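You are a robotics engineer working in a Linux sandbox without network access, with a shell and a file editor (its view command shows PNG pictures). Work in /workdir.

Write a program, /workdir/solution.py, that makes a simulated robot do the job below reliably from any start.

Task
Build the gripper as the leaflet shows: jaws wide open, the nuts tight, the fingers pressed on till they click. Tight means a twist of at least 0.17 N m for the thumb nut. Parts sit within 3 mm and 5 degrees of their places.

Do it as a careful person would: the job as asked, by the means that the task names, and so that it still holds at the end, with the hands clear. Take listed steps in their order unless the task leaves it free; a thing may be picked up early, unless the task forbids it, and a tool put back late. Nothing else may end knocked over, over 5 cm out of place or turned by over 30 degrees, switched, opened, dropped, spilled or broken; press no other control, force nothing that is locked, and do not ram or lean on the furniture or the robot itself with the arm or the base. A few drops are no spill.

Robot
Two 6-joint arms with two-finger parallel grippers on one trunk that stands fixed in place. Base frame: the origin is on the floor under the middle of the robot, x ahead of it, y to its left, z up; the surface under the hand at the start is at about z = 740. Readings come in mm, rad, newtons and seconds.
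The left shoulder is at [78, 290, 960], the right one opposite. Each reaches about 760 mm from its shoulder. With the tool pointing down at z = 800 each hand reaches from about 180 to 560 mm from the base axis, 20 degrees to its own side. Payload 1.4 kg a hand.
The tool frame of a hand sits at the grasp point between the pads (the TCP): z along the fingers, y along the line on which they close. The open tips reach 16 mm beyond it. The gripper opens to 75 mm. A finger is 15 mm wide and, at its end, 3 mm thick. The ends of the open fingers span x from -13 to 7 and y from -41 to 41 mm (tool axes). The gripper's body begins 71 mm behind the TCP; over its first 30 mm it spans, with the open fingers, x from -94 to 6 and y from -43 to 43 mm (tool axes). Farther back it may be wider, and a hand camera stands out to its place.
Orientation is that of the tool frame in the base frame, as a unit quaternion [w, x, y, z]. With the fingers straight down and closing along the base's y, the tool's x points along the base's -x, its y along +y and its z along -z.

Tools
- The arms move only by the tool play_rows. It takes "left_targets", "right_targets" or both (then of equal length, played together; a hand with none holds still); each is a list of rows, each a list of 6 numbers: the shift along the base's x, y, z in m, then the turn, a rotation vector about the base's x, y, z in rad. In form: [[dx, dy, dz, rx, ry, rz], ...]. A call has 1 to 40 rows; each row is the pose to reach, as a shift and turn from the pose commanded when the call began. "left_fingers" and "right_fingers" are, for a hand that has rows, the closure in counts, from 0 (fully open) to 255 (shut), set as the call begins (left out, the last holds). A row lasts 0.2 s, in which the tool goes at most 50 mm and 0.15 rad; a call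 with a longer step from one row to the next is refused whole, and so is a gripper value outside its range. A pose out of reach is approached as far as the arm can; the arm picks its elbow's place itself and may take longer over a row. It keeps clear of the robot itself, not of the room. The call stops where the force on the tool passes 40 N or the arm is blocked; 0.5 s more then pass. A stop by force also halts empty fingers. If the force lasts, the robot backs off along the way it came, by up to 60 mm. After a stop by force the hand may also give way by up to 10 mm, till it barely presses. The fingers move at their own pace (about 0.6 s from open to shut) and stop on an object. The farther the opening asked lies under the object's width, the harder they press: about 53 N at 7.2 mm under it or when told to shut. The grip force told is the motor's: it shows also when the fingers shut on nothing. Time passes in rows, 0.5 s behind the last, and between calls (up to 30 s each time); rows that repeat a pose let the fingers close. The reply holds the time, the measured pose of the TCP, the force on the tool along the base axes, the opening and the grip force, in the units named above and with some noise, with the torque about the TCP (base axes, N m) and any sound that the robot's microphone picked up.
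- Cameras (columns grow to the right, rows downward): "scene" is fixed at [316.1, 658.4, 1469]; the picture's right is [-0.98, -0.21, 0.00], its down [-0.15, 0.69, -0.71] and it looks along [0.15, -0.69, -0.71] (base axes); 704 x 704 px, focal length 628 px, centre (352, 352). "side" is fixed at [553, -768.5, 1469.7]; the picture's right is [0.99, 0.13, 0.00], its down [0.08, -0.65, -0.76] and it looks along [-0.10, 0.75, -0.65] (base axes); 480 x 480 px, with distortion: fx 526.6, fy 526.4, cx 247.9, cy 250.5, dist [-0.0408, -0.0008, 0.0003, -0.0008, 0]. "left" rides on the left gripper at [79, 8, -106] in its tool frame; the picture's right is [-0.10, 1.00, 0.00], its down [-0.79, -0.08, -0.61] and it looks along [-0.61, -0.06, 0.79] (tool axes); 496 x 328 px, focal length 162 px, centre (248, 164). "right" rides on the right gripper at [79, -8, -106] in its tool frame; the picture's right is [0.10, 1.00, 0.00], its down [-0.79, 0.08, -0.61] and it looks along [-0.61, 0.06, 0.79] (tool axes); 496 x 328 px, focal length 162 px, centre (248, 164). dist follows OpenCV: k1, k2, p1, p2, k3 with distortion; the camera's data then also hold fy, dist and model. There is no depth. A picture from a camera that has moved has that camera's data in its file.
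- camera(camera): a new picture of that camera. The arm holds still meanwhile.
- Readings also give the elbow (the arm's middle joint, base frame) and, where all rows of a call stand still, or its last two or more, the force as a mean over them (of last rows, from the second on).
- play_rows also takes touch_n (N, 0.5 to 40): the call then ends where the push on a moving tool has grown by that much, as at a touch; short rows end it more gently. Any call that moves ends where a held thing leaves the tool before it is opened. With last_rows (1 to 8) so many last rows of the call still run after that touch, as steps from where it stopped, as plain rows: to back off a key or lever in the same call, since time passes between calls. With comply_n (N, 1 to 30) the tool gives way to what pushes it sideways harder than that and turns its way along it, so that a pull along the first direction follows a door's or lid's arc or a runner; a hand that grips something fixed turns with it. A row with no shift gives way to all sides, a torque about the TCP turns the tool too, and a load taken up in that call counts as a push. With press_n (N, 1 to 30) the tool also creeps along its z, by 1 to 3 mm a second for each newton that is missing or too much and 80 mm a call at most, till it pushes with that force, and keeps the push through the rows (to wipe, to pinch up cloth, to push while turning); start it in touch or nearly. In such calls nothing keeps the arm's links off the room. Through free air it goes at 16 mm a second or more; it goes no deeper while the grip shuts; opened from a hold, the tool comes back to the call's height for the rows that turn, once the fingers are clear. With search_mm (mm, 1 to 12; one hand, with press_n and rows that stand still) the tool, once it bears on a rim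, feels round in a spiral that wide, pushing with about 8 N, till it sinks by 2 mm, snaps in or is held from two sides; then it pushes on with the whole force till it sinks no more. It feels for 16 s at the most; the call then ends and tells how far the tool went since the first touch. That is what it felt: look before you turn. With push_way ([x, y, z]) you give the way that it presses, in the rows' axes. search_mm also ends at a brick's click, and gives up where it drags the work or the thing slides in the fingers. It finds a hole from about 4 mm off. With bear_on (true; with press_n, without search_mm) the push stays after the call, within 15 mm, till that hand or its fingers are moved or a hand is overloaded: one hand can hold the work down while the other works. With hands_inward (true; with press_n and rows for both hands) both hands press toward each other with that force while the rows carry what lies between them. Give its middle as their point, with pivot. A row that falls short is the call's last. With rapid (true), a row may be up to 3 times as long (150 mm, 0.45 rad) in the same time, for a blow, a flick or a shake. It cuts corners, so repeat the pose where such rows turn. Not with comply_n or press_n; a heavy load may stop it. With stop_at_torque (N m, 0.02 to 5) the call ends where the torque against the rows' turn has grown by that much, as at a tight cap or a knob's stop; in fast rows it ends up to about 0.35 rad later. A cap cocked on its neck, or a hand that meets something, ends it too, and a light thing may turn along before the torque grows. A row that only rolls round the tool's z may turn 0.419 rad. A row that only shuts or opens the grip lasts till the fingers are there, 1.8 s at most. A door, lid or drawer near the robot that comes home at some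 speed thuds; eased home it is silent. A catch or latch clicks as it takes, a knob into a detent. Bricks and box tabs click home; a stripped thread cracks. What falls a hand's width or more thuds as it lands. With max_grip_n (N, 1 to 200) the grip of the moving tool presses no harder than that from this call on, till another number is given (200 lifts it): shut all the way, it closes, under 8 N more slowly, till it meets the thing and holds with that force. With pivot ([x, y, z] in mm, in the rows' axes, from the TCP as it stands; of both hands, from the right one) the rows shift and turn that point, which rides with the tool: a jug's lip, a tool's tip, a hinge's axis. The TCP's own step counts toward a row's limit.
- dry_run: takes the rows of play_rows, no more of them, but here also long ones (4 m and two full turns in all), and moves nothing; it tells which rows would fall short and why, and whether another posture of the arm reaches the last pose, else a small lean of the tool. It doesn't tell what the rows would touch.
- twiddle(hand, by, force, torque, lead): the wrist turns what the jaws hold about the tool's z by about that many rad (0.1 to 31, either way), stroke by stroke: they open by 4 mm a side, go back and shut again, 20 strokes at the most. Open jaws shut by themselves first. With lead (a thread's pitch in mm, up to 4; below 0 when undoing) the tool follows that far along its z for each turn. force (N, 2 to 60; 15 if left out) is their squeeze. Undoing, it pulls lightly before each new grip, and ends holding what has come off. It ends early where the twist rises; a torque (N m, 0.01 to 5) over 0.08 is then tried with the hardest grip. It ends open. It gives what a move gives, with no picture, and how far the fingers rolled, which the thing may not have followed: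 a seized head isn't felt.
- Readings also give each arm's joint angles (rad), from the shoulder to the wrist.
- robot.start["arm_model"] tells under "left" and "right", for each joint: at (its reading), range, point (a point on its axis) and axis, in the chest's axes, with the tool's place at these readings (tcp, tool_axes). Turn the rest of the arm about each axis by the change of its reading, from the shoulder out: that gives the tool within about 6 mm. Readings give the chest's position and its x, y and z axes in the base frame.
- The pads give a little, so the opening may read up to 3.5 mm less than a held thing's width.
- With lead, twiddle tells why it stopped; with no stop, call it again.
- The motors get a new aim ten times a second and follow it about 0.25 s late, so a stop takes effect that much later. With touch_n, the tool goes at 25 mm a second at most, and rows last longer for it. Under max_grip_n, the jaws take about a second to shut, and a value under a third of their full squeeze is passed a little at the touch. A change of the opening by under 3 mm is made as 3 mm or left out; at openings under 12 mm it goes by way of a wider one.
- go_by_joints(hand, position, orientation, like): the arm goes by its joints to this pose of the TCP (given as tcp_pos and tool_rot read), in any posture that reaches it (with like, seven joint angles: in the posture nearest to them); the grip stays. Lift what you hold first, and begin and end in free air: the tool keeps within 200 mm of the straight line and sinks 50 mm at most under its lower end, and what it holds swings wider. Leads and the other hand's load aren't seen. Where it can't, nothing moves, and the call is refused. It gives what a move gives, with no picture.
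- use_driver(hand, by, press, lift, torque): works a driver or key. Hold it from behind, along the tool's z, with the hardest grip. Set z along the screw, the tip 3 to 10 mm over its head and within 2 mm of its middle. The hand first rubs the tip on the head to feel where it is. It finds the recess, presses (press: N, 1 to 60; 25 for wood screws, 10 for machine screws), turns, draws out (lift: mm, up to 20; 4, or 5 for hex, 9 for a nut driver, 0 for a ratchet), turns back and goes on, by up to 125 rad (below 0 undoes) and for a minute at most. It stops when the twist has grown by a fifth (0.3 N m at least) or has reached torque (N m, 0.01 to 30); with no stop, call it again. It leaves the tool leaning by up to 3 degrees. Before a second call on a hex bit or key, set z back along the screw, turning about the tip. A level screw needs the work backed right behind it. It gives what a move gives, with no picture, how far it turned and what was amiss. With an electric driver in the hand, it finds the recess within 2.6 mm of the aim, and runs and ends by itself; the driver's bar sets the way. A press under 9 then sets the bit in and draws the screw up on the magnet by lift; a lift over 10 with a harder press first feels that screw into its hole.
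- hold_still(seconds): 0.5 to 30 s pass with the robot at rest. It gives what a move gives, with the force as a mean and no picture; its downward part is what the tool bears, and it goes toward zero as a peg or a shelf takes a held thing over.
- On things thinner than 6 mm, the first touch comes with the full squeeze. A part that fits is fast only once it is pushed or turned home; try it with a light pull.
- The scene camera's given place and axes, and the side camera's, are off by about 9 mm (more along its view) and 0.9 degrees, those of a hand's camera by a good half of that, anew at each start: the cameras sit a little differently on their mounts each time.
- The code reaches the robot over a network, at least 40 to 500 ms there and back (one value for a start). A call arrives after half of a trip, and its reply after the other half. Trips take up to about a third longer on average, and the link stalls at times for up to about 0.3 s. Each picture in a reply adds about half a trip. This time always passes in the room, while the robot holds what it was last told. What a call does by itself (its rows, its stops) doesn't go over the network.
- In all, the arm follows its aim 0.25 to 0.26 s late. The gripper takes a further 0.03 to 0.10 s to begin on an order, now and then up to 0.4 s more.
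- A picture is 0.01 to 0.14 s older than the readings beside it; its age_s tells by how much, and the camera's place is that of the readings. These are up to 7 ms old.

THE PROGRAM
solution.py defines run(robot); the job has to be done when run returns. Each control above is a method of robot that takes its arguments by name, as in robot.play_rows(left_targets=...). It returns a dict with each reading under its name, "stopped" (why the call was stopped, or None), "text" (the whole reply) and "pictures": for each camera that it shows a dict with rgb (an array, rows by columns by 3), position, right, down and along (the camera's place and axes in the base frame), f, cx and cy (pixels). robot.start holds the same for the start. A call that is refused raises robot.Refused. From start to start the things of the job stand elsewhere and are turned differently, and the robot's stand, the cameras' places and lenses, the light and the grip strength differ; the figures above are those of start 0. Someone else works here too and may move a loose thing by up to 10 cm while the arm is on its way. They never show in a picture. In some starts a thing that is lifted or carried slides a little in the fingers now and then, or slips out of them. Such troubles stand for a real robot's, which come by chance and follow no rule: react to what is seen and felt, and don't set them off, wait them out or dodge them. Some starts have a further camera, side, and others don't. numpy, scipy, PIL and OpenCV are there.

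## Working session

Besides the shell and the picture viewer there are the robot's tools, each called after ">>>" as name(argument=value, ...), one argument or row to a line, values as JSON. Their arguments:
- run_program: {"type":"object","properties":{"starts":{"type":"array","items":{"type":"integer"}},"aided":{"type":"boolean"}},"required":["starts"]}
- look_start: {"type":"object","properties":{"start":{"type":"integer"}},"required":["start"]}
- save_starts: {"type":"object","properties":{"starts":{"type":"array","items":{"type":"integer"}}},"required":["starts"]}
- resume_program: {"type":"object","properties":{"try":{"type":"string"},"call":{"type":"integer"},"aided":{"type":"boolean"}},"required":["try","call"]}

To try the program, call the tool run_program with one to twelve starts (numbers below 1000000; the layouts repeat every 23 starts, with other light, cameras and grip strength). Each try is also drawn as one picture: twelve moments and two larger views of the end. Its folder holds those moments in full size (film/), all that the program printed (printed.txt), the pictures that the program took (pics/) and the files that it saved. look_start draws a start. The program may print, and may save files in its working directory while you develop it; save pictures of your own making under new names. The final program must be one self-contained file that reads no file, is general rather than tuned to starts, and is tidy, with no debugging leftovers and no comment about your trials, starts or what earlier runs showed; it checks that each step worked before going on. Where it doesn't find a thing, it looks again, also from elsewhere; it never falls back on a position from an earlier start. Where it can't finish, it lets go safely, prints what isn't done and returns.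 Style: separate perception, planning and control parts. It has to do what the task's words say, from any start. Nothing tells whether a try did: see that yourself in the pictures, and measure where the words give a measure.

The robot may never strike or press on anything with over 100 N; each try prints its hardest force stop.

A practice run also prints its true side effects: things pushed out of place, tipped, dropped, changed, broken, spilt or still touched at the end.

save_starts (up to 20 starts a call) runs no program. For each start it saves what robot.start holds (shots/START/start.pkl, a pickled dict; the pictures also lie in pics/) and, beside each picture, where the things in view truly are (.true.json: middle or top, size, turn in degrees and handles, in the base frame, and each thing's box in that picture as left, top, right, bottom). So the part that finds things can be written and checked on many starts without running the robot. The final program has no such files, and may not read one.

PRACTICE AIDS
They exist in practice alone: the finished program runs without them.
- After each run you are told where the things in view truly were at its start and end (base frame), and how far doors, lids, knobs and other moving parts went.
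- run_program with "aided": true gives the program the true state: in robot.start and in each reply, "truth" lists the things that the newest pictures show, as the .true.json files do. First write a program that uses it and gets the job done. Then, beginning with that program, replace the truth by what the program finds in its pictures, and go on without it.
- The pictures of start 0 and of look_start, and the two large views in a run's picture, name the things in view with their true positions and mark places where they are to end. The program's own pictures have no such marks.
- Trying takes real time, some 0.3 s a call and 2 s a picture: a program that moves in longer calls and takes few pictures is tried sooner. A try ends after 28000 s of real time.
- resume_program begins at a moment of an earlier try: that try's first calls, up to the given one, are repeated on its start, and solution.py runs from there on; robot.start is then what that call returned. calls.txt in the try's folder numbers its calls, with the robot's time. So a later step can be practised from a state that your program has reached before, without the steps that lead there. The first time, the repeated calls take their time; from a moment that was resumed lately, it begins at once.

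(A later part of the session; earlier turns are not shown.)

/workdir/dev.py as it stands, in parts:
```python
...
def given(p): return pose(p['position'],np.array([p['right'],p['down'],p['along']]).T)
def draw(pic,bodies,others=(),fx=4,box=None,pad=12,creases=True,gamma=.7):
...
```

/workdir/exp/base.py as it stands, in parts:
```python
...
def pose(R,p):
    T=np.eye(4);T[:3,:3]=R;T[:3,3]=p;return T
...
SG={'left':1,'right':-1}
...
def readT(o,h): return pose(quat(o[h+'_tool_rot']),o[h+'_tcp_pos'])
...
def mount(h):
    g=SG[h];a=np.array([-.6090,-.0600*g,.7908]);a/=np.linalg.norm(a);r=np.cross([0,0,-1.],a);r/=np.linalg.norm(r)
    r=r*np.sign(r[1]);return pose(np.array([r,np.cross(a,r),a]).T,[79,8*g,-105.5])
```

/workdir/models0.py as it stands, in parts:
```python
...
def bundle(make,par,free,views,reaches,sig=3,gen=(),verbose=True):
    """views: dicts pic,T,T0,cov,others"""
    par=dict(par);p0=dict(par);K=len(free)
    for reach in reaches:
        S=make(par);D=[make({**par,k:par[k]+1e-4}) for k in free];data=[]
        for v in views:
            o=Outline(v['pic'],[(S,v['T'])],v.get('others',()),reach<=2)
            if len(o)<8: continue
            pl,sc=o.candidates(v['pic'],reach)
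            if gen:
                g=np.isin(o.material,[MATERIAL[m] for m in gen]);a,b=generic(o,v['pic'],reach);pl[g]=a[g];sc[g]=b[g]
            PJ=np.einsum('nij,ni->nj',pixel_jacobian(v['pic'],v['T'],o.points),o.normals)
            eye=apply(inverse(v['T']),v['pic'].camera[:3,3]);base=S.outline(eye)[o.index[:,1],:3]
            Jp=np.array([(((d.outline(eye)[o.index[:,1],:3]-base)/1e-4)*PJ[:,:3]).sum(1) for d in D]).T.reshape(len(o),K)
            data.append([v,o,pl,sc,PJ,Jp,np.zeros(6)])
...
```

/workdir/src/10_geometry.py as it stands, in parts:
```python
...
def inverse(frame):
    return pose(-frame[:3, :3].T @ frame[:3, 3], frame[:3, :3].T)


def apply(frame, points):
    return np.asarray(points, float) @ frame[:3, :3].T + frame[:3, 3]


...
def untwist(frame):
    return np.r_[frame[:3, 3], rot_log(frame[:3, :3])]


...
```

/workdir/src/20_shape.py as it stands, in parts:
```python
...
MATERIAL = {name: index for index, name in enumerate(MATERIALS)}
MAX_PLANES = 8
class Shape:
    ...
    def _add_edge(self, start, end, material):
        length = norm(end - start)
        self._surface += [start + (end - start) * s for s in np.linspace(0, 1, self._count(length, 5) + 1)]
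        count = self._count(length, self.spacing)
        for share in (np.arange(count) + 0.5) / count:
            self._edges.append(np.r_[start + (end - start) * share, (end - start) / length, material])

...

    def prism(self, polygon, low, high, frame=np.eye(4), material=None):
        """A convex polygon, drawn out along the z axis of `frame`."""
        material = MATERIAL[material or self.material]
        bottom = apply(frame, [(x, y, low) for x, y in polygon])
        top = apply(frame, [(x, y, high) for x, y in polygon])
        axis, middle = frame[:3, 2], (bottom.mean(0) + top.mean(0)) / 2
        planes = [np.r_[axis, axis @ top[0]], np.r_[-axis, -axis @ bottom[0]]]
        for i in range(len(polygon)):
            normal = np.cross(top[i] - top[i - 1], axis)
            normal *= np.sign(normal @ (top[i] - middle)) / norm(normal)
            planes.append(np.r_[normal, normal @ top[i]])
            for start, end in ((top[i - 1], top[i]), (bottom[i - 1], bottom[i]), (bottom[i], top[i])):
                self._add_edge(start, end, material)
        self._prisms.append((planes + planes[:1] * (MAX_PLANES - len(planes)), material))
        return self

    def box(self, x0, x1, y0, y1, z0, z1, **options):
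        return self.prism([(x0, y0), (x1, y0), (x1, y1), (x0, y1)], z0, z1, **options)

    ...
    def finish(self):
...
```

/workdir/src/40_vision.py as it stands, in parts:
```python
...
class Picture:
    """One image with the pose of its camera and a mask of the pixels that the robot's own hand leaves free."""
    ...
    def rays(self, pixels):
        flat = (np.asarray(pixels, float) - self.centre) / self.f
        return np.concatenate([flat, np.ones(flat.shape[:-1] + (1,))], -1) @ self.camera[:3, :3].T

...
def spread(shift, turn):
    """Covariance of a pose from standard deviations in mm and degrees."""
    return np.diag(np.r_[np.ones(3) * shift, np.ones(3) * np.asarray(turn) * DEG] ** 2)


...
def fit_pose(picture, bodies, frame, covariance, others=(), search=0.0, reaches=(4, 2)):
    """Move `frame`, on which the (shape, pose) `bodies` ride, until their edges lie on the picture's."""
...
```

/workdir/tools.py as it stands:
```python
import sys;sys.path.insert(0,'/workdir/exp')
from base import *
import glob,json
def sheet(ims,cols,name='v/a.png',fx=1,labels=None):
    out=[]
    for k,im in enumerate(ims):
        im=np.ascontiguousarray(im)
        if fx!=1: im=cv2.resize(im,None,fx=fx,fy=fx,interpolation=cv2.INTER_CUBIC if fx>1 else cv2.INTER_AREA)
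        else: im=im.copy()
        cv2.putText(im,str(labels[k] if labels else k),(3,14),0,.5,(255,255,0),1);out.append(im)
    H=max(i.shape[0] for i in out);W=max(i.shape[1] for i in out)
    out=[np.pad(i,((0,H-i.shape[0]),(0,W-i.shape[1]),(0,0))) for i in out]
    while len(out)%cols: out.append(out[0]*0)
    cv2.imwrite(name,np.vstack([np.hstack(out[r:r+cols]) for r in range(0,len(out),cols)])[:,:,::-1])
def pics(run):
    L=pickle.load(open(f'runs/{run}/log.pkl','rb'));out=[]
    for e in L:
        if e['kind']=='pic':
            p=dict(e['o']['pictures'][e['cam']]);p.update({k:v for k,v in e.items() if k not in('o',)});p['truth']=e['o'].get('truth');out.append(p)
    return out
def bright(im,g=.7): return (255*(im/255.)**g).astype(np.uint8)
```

View /workdir/v/a.png

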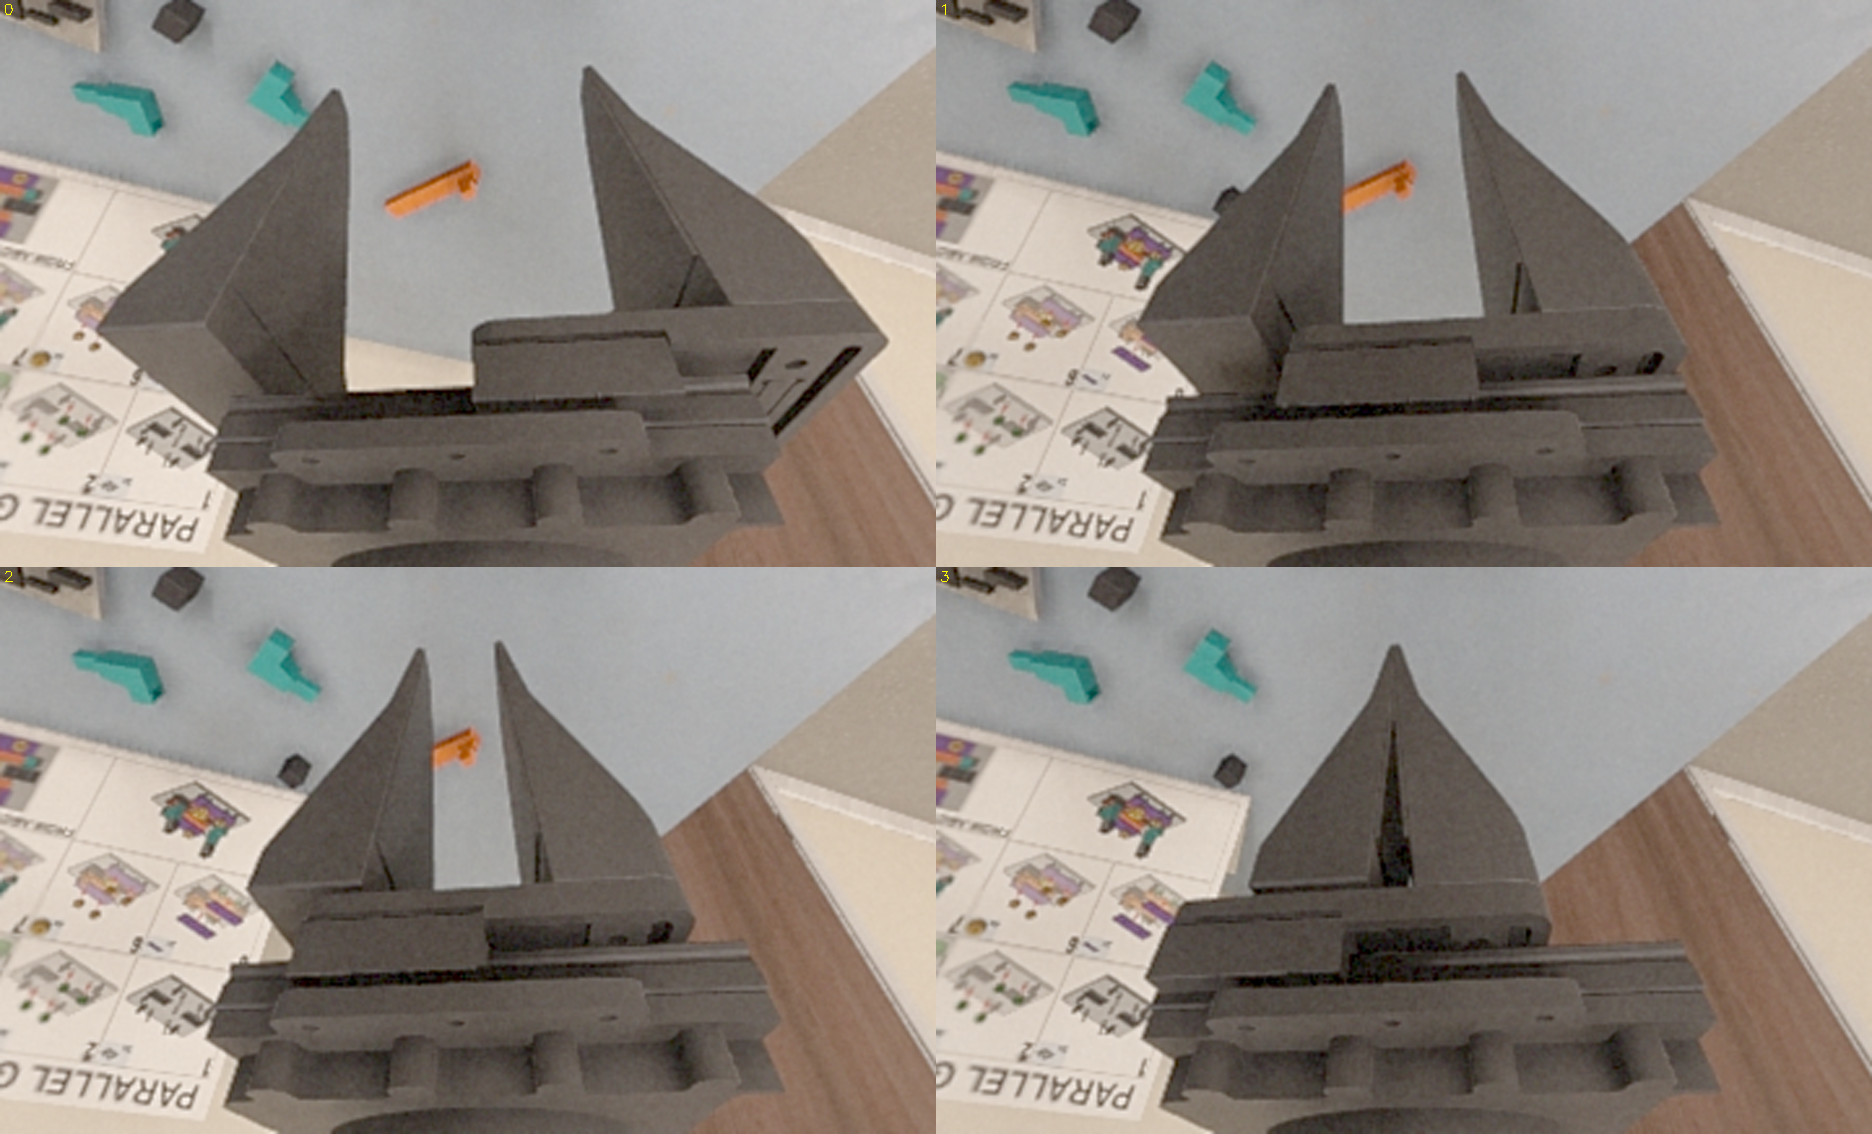

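View /workdir/runs/005_start5/film.png

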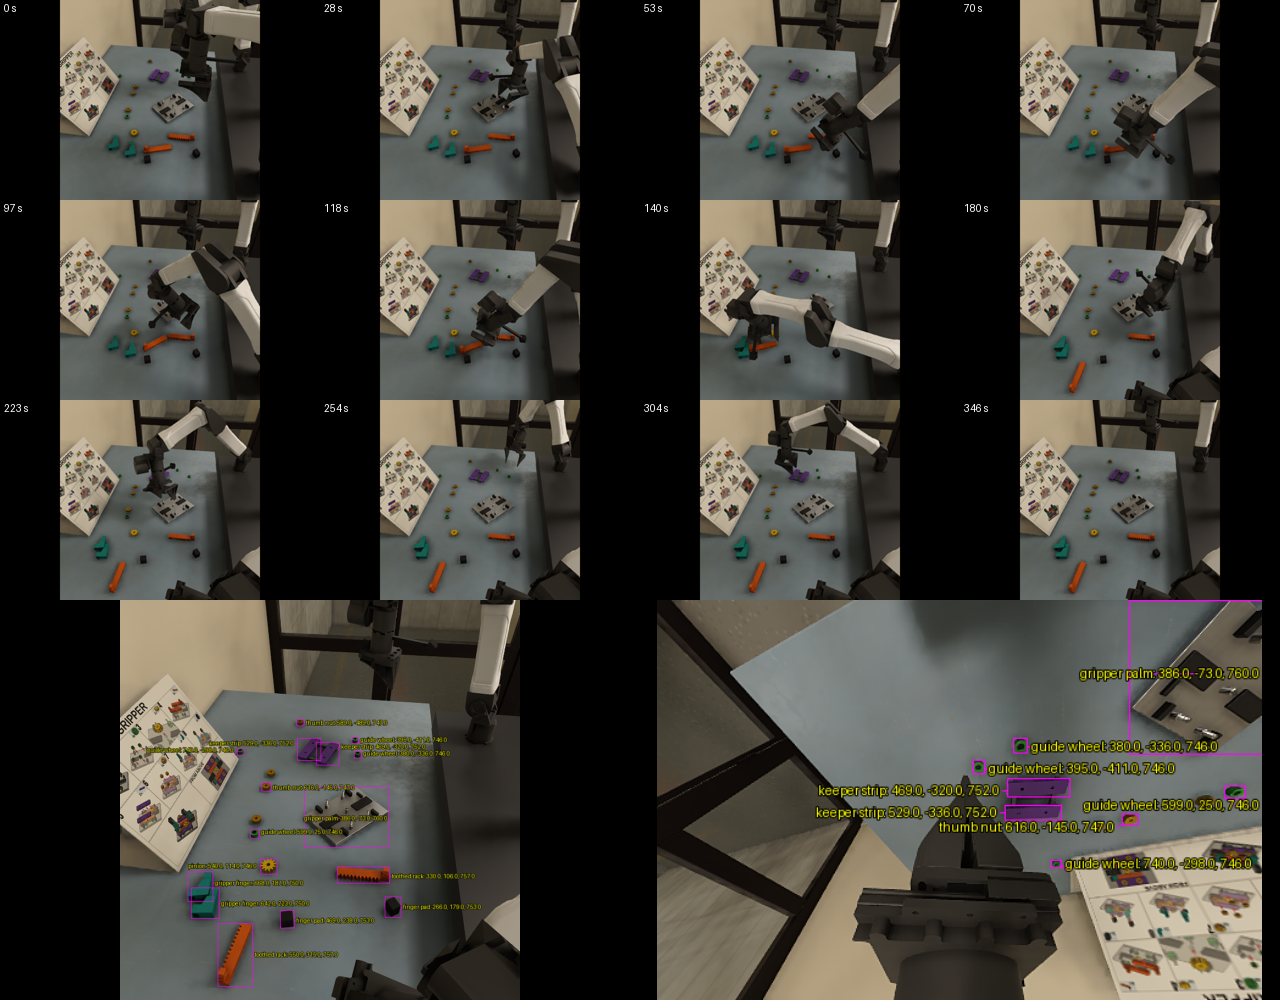

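```bash
cd /workdir; cat > t8.py <<'E'
from dev import *
import base
from scipy.optimize import least_squares
Q=[p for r in ('005_start12',) for p in pics(r) if p['name']=='fingers']
M=base.mount('left')
def px(u,v,k=0): return np.array([(u-936*(k%2)+.5)/2.6-.5+70,(v-567*(k//2)+.5)/2.6-.5+110])
W=[75,37,21.1,0]
# features: (side, {picture: pixel})
F={'tipL':(-1,{0:(335,90),1:(1331,85),2:(421,649),3:(1393,646)}),'tipR':(1,{0:(588,67),1:(1461,72),2:(498,642),3:(1396,646)}),
'baseoutL':(-1,{0:(100,327),1:(1140,318),2:(250,886),3:(1251,888)}),'baseinL':(-1,{0:(207,320),1:(1252,316),2:(362,884),3:(1373,884)}),
'kneeL':(-1,{0:(278,152),1:(1295,143),2:(392,706),3:(1367,699)}),'kneeR':(1,{0:(634,118),1:(1495,125),2:(527,694),3:(1420,697)}),
'knee2L':(-1,{0:(125,296),1:(1155,285),2:(262,852),3:(1258,848)}),'knee2R':(1,{0:(800,228),1:(1632,245),2:(645,812),3:(1527,830)}),
'barR':(1,{0:(850,298),1:(1661,305),2:(668,878),3:(1538,878)}),'barR2':(1,{0:(888,342),1:(1686,352),2:(694,922),3:(1550,922)}),'barend':(1,{0:(475,328),1:(1293,333),2:(300,903),3:(1172,903)})}
def tri(C,s,obs):
    def r(p): return np.concatenate([(lambda l:l[:2]/l[2]*162.1+[247.5,163.5])(apply(inverse(C),p+[0,s*W[k]/2,0]))-px(*o,k) for k,o in obs.items()])
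    a=least_squares(r,np.zeros(3));return a.x,np.abs(a.fun).max()
for n,(s,o) in F.items(): print(n,*tri(M,s,o))
pic=Picture(Q[0],M)
for n,s,P in [('backL',-1,[(347,120),(350,200),(347,390)]),('frontL',-1,[(332,100),(290,170),(207,320)]),('backR',1,[(582,85),(590,150),(612,312)]),('frontR',1,[(592,80),(640,160),(730,305)])]:
    y0=(tri(M,*F['tipL'])[0][1]+tri(M,*F['tipR'])[0][1])/2
    r=pic.rays([px(*p) for p in P]);e=M[:3,3];print(n,(e+r*((s*37.5+y0-e[1])/r[:,1:2])).round(1).tolist())
E
python3 t8.py
```

```text
tipL [16.318  0.006  5.91 ] 0.27532306909319004
tipR [17.026  1.635  5.08 ] 0.5520038398683198
baseoutL [ 16.102 -22.974 -68.252] 1.8798805028066
baseinL [ 17.514  -2.816 -69.497] 1.8877339009923162
kneeL [ 20.005  -4.509 -26.563] 1.5554337289166824
kneeR [ 14.817   7.485 -18.854] 0.38374691789277904
knee2L [ 15.039 -24.139 -60.969] 1.1008125195558591
knee2R [ 13.063  25.204 -56.412] 4.673141844863977
barR [ 14.779  23.854 -69.414] 1.001554486121023
barR2 [ 14.785  24.19  -76.352] 1.028705535463473
barend [ 18.002 -33.392 -72.476] 1.6306787475386102
backL [[4.9, -36.7, 6.0], [-13.4, -36.7, -12.0], [-44.9, -36.7, -55.0]]
frontL [[16.5, -36.7, -0.3], [19.9, -36.7, -34.8], [22.1, -36.7, -71.5]]
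backR [[9.4, 38.3, 7.9], [-4.2, 38.3, -7.3], [-32.8, 38.3, -42.9]]
frontR [[16.8, 38.3, -2.0], [20.4, 38.3, -40.6], [24.2, 38.3, -74.7]]
```

```bash
cd /workdir; cat > t9.py <<'E'
from dev import *
import base
for i in range(0,40,3):
    s=pickle.load(open(f'shots/{i}/start.pkl','rb'))
    print(i,[(round(s['pictures'][h]['f'],1),s['pictures'][h]['cx'],s['pictures'][h]['cy'],s['pictures'][h]['rgb'].shape[:2],untwist(inverse(base.mount(h))@inverse(base.readT(s,h))@given(s['pictures'][h])).round(2).tolist()) for h in('left','right')])
E
python3 t9.py
```

```text
0 [(162.1, 248.0, 164.0, (328, 496), [-1.1, 0.0, -0.25, -0.0, 0.0, 0.0]), (162.1, 248.0, 164.0, (328, 496), [-1.24, 0.64, -1.23, -0.0, 0.0, 0.0])]
3 [(162.1, 248.0, 164.0, (328, 496), [0.04, 0.36, 0.4, 0.0, 0.0, -0.0]), (162.1, 248.0, 164.0, (328, 496), [-0.39, 2.05, -0.76, 0.0, 0.0, 0.0])]
6 [(162.1, 248.0, 164.0, (328, 496), [-1.18, -0.84, 2.24, -0.0, -0.0, 0.0]), (162.1, 248.0, 164.0, (328, 496), [-0.45, -0.44, -2.07, -0.0, -0.0, 0.0])]
9 [(162.1, 248.0, 164.0, (328, 496), [-0.9, -0.51, 0.42, 0.0, -0.0, -0.0]), (162.1, 248.0, 164.0, (328, 496), [-0.49, 0.05, -1.83, 0.0, -0.0, -0.0])]
12 [(162.1, 248.0, 164.0, (328, 496), [-0.97, -0.01, 0.2, -0.0, -0.0, 0.0]), (162.1, 248.0, 164.0, (328, 496), [-1.05, 1.0, -1.26, -0.0, -0.0, 0.0])]
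15 [(162.1, 248.0, 164.0, (328, 496), [0.09, 0.22, -0.2, -0.0, 0.0, 0.0]), (162.1, 248.0, 164.0, (328, 496), [0.34, 1.34, -0.39, -0.0, 0.0, 0.0])]
18 [(162.1, 248.0, 164.0, (328, 496), [-0.55, -0.7, -0.71, -0.0, 0.0, -0.0]), (162.1, 248.0, 164.0, (328, 496), [-0.27, -0.55, -1.87, -0.0, -0.0, 0.0])]
21 [(162.1, 248.0, 164.0, (328, 496), [-0.8, -0.79, -0.17, 0.0, -0.0, -0.0]), (162.1, 248.0, 164.0, (328, 496), [-0.72, 1.04, -0.76, 0.0, -0.0, -0.0])]
24 [(162.1, 248.0, 164.0, (328, 496), [-0.07, 0.36, 0.16, 0.0, 0.0, 0.0]), (162.1, 248.0, 164.0, (328, 496), [0.17, 1.49, -0.64, -0.0, 0.0, 0.0])]
27 [(162.1, 248.0, 164.0, (328, 496), [-0.08, 0.28, 0.27, -0.0, 0.0, -0.0]), (162.1, 248.0, 164.0, (328, 496), [0.28, 1.39, -0.7, -0.0, -0.0, -0.0])]
30 [(162.1, 248.0, 164.0, (328, 496), [-0.37, 0.54, -0.2, 0.0, 0.0, -0.0]), (162.1, 248.0, 164.0, (328, 496), [0.26, 1.21, -0.91, -0.0, -0.0, 0.0])]
33 [(162.1, 248.0, 164.0, (328, 496), [-0.2, 0.23, 0.23, -0.0, -0.0, -0.0]), (162.1, 248.0, 164.0, (328, 496), [-0.12, 1.05, -0.68, 0.0, -0.0, 0.0])]
36 [(162.1, 248.0, 164.0, (328, 496), [-0.17, 0.2, 0.19, -0.0, 0.0, -0.0]), (162.1, 248.0, 164.0, (328, 496), [0.39, 0.18, -0.96, -0.0, -0.0, 0.0])]
39 [(162.1, 248.0, 164.0, (328, 496), [-0.51, -1.1, -0.98, -0.0, -0.0, 0.0]), (162.1, 248.0, 164.0, (328, 496), [0.18, -0.7, -2.49, -0.0, 0.0, 0.0])]
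```

```bash
cd /workdir; python3 - <<'E'
s=open('src/20_shape.py').read()
a=s.index('    def prism(');b=s.index('    def box(')
s=s[:a]+'''    def loft(self, bottom, top, material=None):
        """The convex solid between two polygons whose corners correspond."""
        material = MATERIAL[material or self.material]
        bottom, top = np.array(bottom, float), np.array(top, float)
        middle, planes = (bottom.mean(0) + top.mean(0)) / 2, []
        faces = [bottom[:3], top[:3]] + [(bottom[i - 1], bottom[i], top[i]) for i in range(len(top))]
        for a, b, c in faces:
            normal = np.cross(b - a, c - a)
            normal *= np.sign(normal @ (a - middle)) / norm(normal)
            planes.append(np.r_[normal, normal @ a])
        for i in range(len(top)):
            for start, end in ((top[i - 1], top[i]), (bottom[i - 1], bottom[i]), (bottom[i], top[i])):
                self._add_edge(start, end, material)
        self._prisms.append((planes + planes[:1] * (MAX_PLANES - len(planes)), material))
        return self

    def prism(self, polygon, low, high, frame=np.eye(4), material=None):
        """A convex polygon, drawn out along the z axis of `frame`."""
        return self.loft(*(apply(frame, [(x, y, z) for x, y in polygon]) for z in (low, high)), material)

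'''+s[b:]
open('src/20_shape.py','w').write(s)
s=open('models0.py').read()
s=s.replace("S=make(par);D=[make({**par,k:par[k]+1e-4}) for k in free];data=[]\n        for v in views:\n","cache={};data=[]\n        for v in views:\n            a=v.get('arg',())\n            if a not in cache: cache[a]=make(par,*a),[make({**par,k:par[k]+1e-4},*a) for k in free]\n            S,D=cache[a]\n")
s+='''
def grip(p,w,g):
    s=Shape('gripper',2.5)
    for sg in (1,-1):
        R=[[(p[f'f{k}'],sg*(w/2+p['in']),p[f'z{k}']),(p[f'f{k}'],sg*(w/2+p[f't{k}']),p[f'z{k}']),(p[f'b{k}'],sg*(w/2+p[f't{k}']),p[f'z{k}']),(p[f'b{k}'],sg*(w/2+p['in']),p[f'z{k}'])] for k in range(5)]
        for k in range(4): s.loft(R[k],R[k+1])
    a,b=sorted((g*(w/2+p['t4']),g*(w/2+p['bar'])))
    s.box(-10,p['barx'],a,b,p['barz']-7,p['barz'])
    s.box(p['bb'],p['bf'],-p['bw'],p['bw'],p['bz0'],p['bz1'])
    return s.finish()
GRIP={'in':0,'z0':16,'f0':6,'b0':2,'t0':1.5,'z1':12,'f1':6.3,'b1':-8,'t1':2.8,'z2':-10,'f2':6.5,'b2':-30,'t2':7,'z3':-48,'f3':6.5,'b3':-58,'t3':24,'z4':-60,'f4':6.5,'b4':-62,'t4':25,'bar':-33,'barx':7,'barz':-60,'bb':-94,'bf':4,'bw':43,'bz0':-100,'bz1':-78}
'''
open('models0.py','w').write(s)
E
cat > t10.py <<'E'
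from models0 import *
import base
V=[]
for i in range(40):
    s=pickle.load(open(f'shots/{i}/start.pkl','rb'))
    for h in('left','right'): V.append(dict(pic=Picture(s['pictures'][h],base.mount(h)),arg=(75,base.SG[h]),h=h))
for r in ('005_start12','005_start5'):
    for p in pics(r):
        if p['name']=='fingers' and p['last'][p['cam']+'_grip_width']<70: V.append(dict(pic=Picture(p,base.mount(p['cam'])),arg=(round(p['last'][p['cam']+'_grip_width']),base.SG[p['cam']]),h=p['cam']))
for v in V: v['pic'].rgb=v['pic'].rgb
V=V[:50]+V[80:]
par=GRIP
for v in V:
    v['T0']=np.eye(4);P=v['pic'].camera
    # covariance about the camera
    A=np.eye(6);A[:3,3:]=np.cross(np.eye(3),P[:3,3]);v['cov']=A@spread(4,.5)@A.T
    f=fit_pose(v['pic'],[(grip(par,*v['arg']),np.eye(4))],np.eye(4),v['cov'],search=14,reaches=(10,8,6));v['T']=f.pose
sheet([draw(v['pic'],[(grip(par,*v['arg']),v['T'])],box=(70,110,430,328),fx=1.7,gamma=.5) for v in V[:9]],3,'v/b.png')
par=bundle(grip,par,[k for k in par if k not in('in','z0','bb','f0')],V,(8,6,6,4,4,3,3,3,3),sig=5)
print(np.array([v['agree'] for v in V]))
D=np.array([untwist(inverse(v['pic'].camera)@inverse(v['T'])@v['pic'].camera) for v in V]);D[:,3:]/=DEG;print(D.mean(0),D.std(0))
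sheet([draw(v['pic'],[(grip(par,*v['arg']),v['T'])],box=(70,110,430,328),fx=1.7,gamma=.5) for v in V[:6]+V[-6:]],3)
pickle.dump(par,open('v/grip.pkl','wb'))
E
time python3 t10.py
```

```text
8 agree 0.54 med 0.668; 6 agree 0.63 med 0.441; 6 agree 0.68 med 0.380; 4 agree 0.68 med 0.345; 4 agree 0.70 med 0.315; 3 agree 0.71 med 0.284; 3 agree 0.72 med 0.269; 3 agree 0.73 med 0.261; 3 agree 0.73 med 0.262; 
{'in': 0.0, 'z0': 16.0, 'f0': 6.0, 'b0': 2.72, 't0': 1.5, 'z1': 15.84, 'f1': 8.7, 'b1': -3.43, 't1': 2.71, 'z2': -8.04, 'f2': 8.19, 'b2': -21.05, 't2': 6.98, 'z3': -45.34, 'f3': 9.43, 'b3': -45.48, 't3': 21.26, 'z4': -61.91, 'f4': 12.03, 'b4': -75.03, 't4': 23.13, 'bar': -34.78, 'barx': 9.09, 'barz': -62.52, 'bb': -94.0, 'bf': 17.89, 'bw': 34.7, 'bz0': -96.74, 'bz1': -77.41}
sd {'b0': 4.82, 't0': 5.0, 'z1': 0.11, 'f1': 0.24, 'b1': 0.27, 't1': 0.05, 'z2': 0.13, 'f2': 0.24, 'b2': 0.25, 't2': 0.09, 'z3': 0.15, 'f3': 0.26, 'b3': 0.27, 't3': 0.14, 'z4': 0.11, 'f4': 0.2, 'b4': 2.52, 't4': 0.08, 'bar': 0.05, 'barx': 0.17, 'barz': 0.11, 'bf': 0.35, 'bw': 0.15, 'bz0': 0.13, 'bz1': 0.16}
[0.769 0.779 0.728 0.683 0.728 0.369 0.79  0.816 0.789 0.738 0.718 0.746 0.619 0.793 0.721 0.653 0.784 0.789 0.59  0.757 0.785 0.699 0.648 0.75  0.745 0.762 0.736 0.796 0.767 0.738 0.789 0.714 0.723
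 0.801 0.738 0.808 0.727 0.754 0.714 0.316 0.766 0.783 0.716 0.812 0.791 0.799 0.793 0.817 0.696 0.827 0.796 0.749 0.7   0.814 0.725 0.658 0.819 0.707 0.389 0.705 0.724 0.584]
[ 0.325 -2.797 -1.161 -0.087 -0.085  0.084] [3.339 3.087 5.93  0.427 0.458 0.364]
real	0m55.165s
user	0m54.583s
sys	0m0.748s
```

View /workdir/v/a.png

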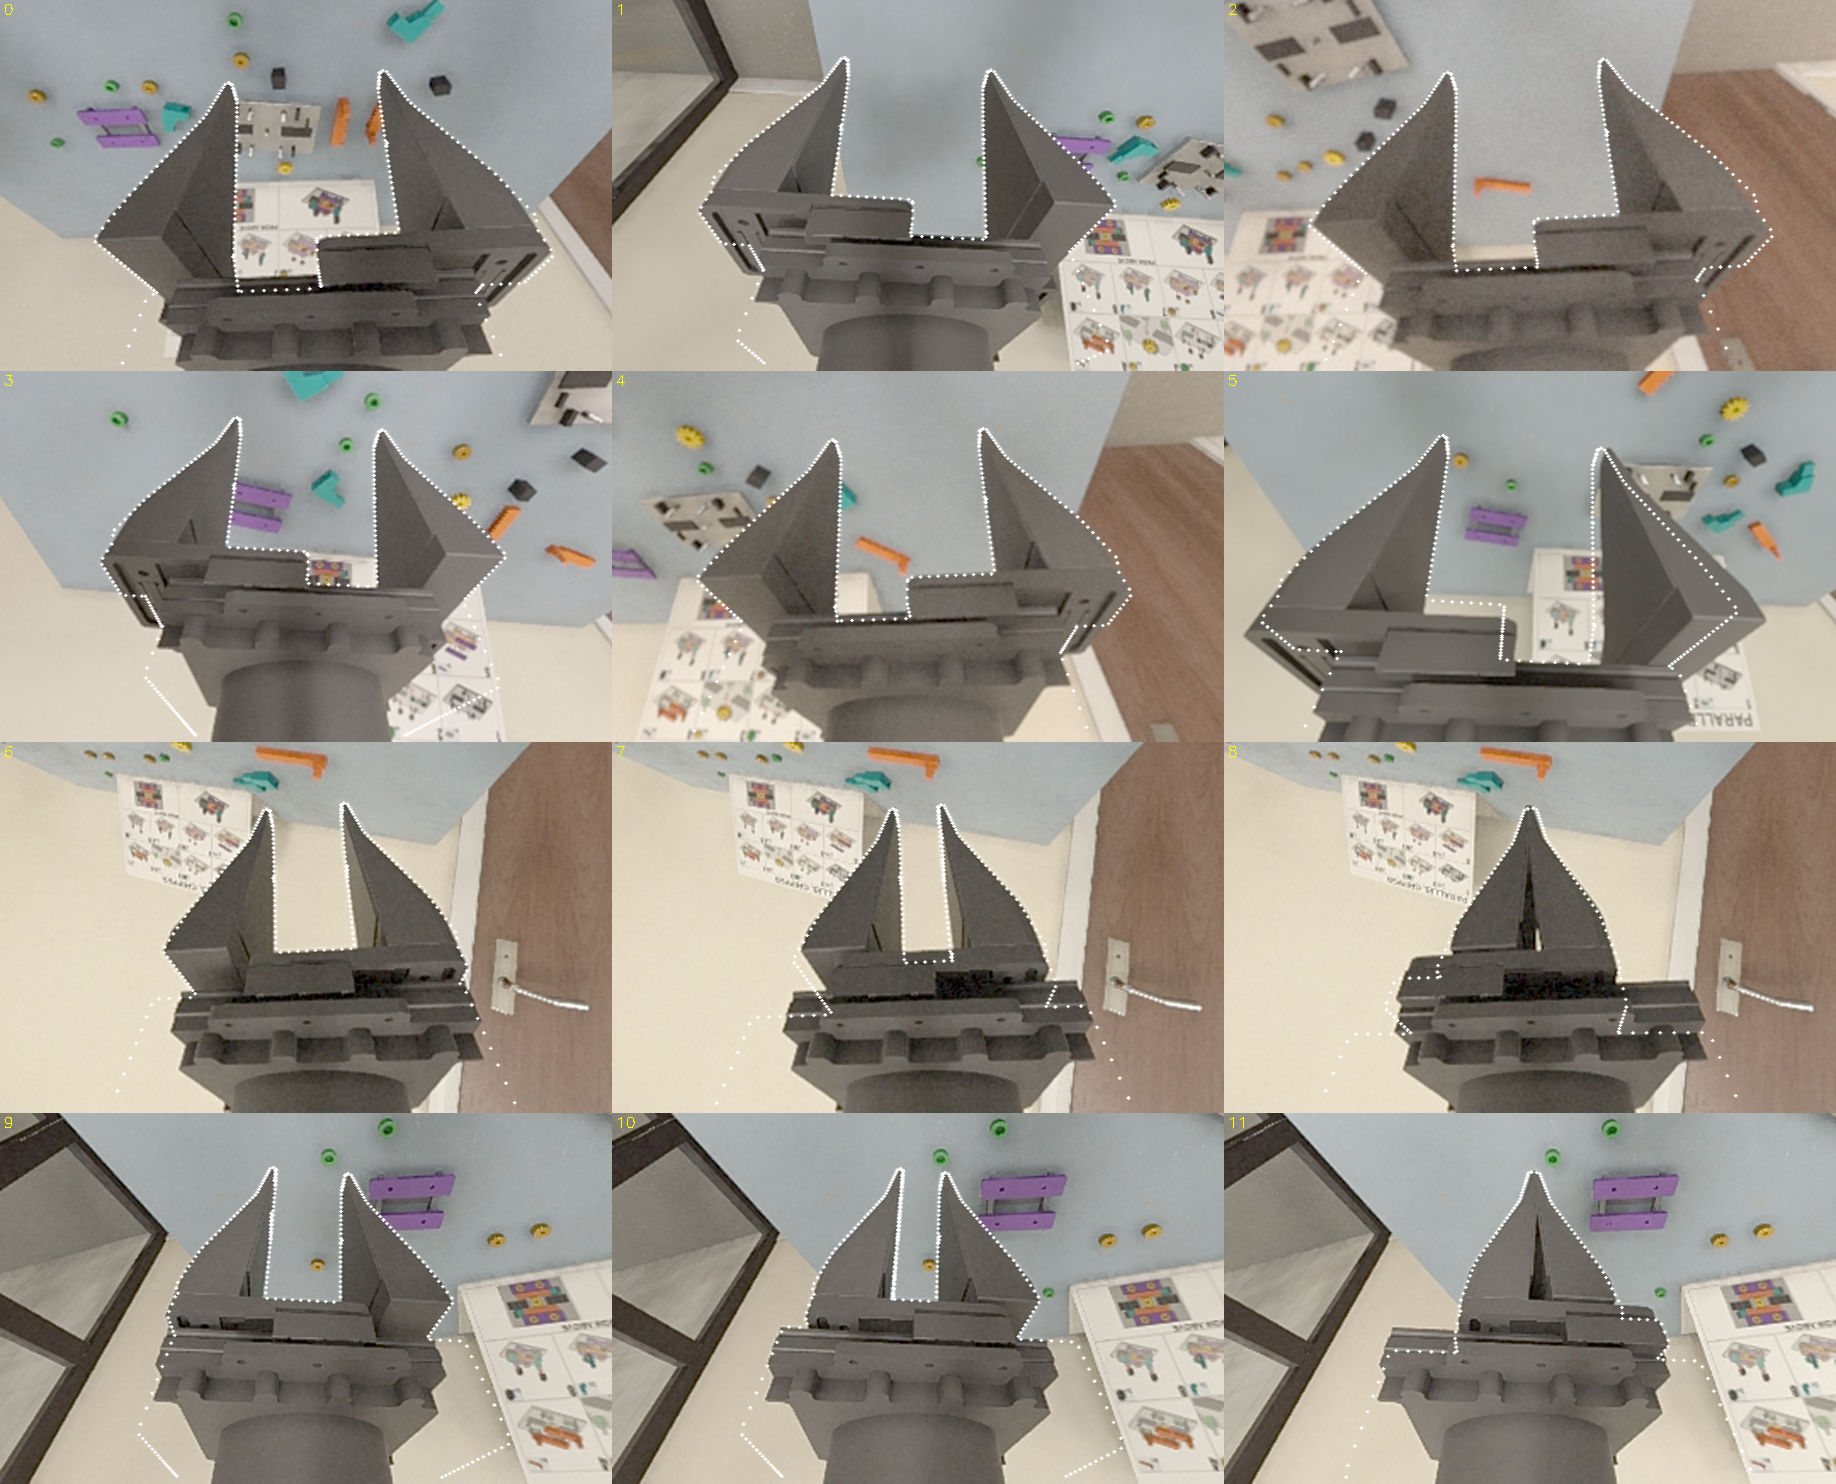

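```bash
cd /workdir; python3 - <<'E'
s=open('models0.py').read()
s=s.replace("    s.box(p['bb'],p['bf'],-p['bw'],p['bw'],p['bz0'],p['bz1'])\n","    s.box(-90,-2,-60,60,-120,-72,material='plate')\n").replace("s.box(-10,p['barx'],a,b,p['barz']-7,p['barz'])","s.box(-30,p['barx'],a,b,p['barz']-p['bart'],p['barz'])")
s=s[:s.index('GRIP={')]+"GRIP={'in':0,'z0':15.2,'f0':5.8,'b0':-5.5,'t0':2.5,'z1':4,'f1':5.6,'b1':-15.5,'t1':4.7,'z2':-8.8,'f2':5.5,'b2':-24,'t2':7,'z3':-46,'f3':6.5,'b3':-48.4,'t3':21.3,'z4':-62.7,'f4':8,'b4':-62,'t4':23.1,'bar':-34.8,'barx':6.2,'barz':-63.3,'bart':6}\n"
open('models0.py','w').write(s)
E
cat > t10.py <<'E'
from models0 import *
import base
V=[]
def P(p,h):
    pic=Picture(p,base.mount(h));return pic
for i in range(40):
    s=pickle.load(open(f'shots/{i}/start.pkl','rb'))
    for h in('left','right'): V.append(dict(pic=P(s['pictures'][h],h),arg=(75,base.SG[h]),h=h))
for r in ('005_start12','005_start5'):
    for p in pics(r):
        if p['name']=='fingers' and 10<p['last'][p['cam']+'_grip_width']<70: V.append(dict(pic=P(p,p['cam']),arg=(round(p['last'][p['cam']+'_grip_width']),base.SG[p['cam']]),h=p['cam']))
par=GRIP
for v in V:
    v['T0']=np.eye(4);C=v['pic'].camera
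    A=np.eye(6);A[:3,3:]=np.cross(np.eye(3),C[:3,3]);A[:3,:3]=C[:3,:3];v['cov']=A@spread((3.2,3.2,6),.45)@A.T
    G=grip(par,*v['arg'])
    fs=[fit_pose(v['pic'],[(G,np.eye(4))],pose(C[:3,2]*d),v['cov'],search=16,reaches=(8,5,3)) for d in(-12,-6,0,6,12)]
    f=max(fs,key=lambda f:f.agreement);v['T']=f.pose;v['a0']=f.agreement
print(np.array([v['a0'] for v in V]))
for it in range(2):
    par=bundle(grip,par,[k for k in par if k not in('in','z1','z0','f0')],V,(3,3,3,3),sig=3)
    D=np.array([untwist(inverse(v['pic'].camera)@inverse(v['T'])@v['pic'].camera) for v in V[:80]]);D[:,3:]/=DEG;print(D.mean(0),D.std(0))
    m=np.mean([(inverse(v['T'])@v['pic'].camera)[:3,3]-v['pic'].camera[:3,3] for v in V[:80]],0);print(m)
    if it==0:
        for k in par:
            if k[0] in 'fb' and len(k)==2 or k=='barx': par[k]-=m[0]
            if k[0]=='z' or k=='barz': par[k]-=m[2]
        for v in V: v['T']=v['T']@pose((m[0],0,m[2]))
print(np.array([v['agree'] for v in V]))
sheet([draw(v['pic'],[(grip(par,*v['arg']),v['T'])],box=(90,110,330,260),fx=3.9,gamma=.5) for v in V[:4]+V[-2:]],2)
pickle.dump(par,open('v/grip.pkl','wb'))
E
time python3 t10.py
```

```text
[0.847 0.836 0.689 0.848 0.782 0.844 0.837 0.855 0.835 0.832 0.779 0.826 0.758 0.796 0.803 0.839 0.843 0.874 0.815 0.815 0.846 0.832 0.816 0.855 0.754 0.809 0.858 0.77  0.804 0.872 0.785 0.878 0.827
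 0.911 0.816 0.821 0.793 0.852 0.756 0.827 0.824 0.832 0.739 0.904 0.813 0.826 0.845 0.876 0.795 0.866 0.874 0.751 0.808 0.845 0.791 0.798 0.725 0.828 0.751 0.903 0.806 0.795 0.82  0.832 0.795 0.813
 0.856 0.803 0.809 0.821 0.794 0.834 0.812 0.896 0.831 0.87  0.755 0.842 0.781 0.85  0.78  0.749 0.834 0.673 0.82  0.8   0.797 0.749]
3 agree 0.85 med 0.192; 3 agree 0.85 med 0.195; 3 agree 0.85 med 0.198; 3 agree 0.85 med 0.201; 
{'in': 0.0, 'z0': 15.2, 'f0': 5.8, 'b0': -3.92, 't0': 2.67, 'z1': 4.0, 'f1': 6.72, 'b1': -14.72, 't1': 4.27, 'z2': -6.88, 'f2': 4.65, 'b2': -21.81, 't2': 7.19, 'z3': -45.22, 'f3': 8.37, 'b3': -47.1, 't3': 19.06, 'z4': -63.01, 'f4': 9.98, 'b4': -72.93, 't4': 23.3, 'bar': -35.0, 'barx': 6.32, 'barz': -63.66, 'bart': 6.64}
sd {'b0': 0.18, 't0': 0.06, 'f1': 0.2, 'b1': 0.14, 't1': 0.15, 'z2': 0.09, 'f2': 0.12, 'b2': 0.1, 't2': 0.1, 'z3': 0.1, 'f3': 0.18, 'b3': 0.12, 't3': 0.18, 'z4': 0.1, 'f4': 0.19, 'b4': 1.33, 't4': 0.14, 'bar': 0.04, 'barx': 0.2, 'barz': 0.12, 'bart': 0.03}
[ 0.533  0.146 -0.486 -0.176 -0.011  0.034] [3.035 3.051 6.066 0.269 0.317 0.274]
[ 0.185  0.572 -0.474]
3 agree 0.84 med 0.203; 3 agree 0.84 med 0.202; 3 agree 0.83 med 0.205; 3 agree 0.83 med 0.205; 
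{'in': 0.0, 'z0': 15.67, 'f0': 5.61, 'b0': -4.12, 't0': 2.67, 'z1': 4.47, 'f1': 6.45, 'b1': -14.72, 't1': 4.38, 'z2': -3.46, 'f2': 3.74, 'b2': -20.19, 't2': 6.95, 'z3': -42.2, 'f3': 9.36, 'b3': -45.13, 't3': 16.53, 'z4': -62.9, 'f4': 11.15, 'b4': -69.52, 't4': 22.73, 'bar': -35.11, 'barx': 6.72, 'barz': -63.61, 'bart': 6.64}
sd {'b0': 0.18, 't0': 0.07, 'f1': 0.2, 'b1': 0.14, 't1': 0.15, 'z2': 0.09, 'f2': 0.13, 'b2': 0.1, 't2': 0.12, 'z3': 0.1, 'f3': 0.17, 'b3': 0.12, 't3': 0.17, 'z4': 0.1, 'f4': 0.17, 'b4': 0.87, 't4': 0.14, 'bar': 0.04, 'barx': 0.2, 'barz': 0.12, 'bart': 0.03}
[ 0.52   0.127 -0.059 -0.127 -0.008  0.033] [3.015 2.957 6.025 0.278 0.312 0.288]
[-0.036  0.56  -0.124]
[0.816 0.858 0.726 0.866 0.827 0.845 0.865 0.863 0.868 0.834 0.819 0.849 0.779 0.784 0.83  0.828 0.888 0.865 0.824 0.839 0.889 0.861 0.829 0.883 0.782 0.842 0.865 0.854 0.803 0.896 0.803 0.89  0.841
 0.848 0.842 0.829 0.837 0.863 0.761 0.828 0.843 0.851 0.743 0.869 0.801 0.87  0.868 0.874 0.788 0.874 0.826 0.858 0.843 0.879 0.796 0.833 0.753 0.837 0.775 0.888 0.838 0.872 0.839 0.845 0.815 0.866
 0.882 0.853 0.819 0.835 0.797 0.836 0.852 0.881 0.869 0.878 0.771 0.845 0.804 0.878 0.763 0.728 0.833 0.728 0.829 0.782 0.831 0.82 ]
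real	0m30.478s
user	0m30.230s
sys	0m0.472s
```

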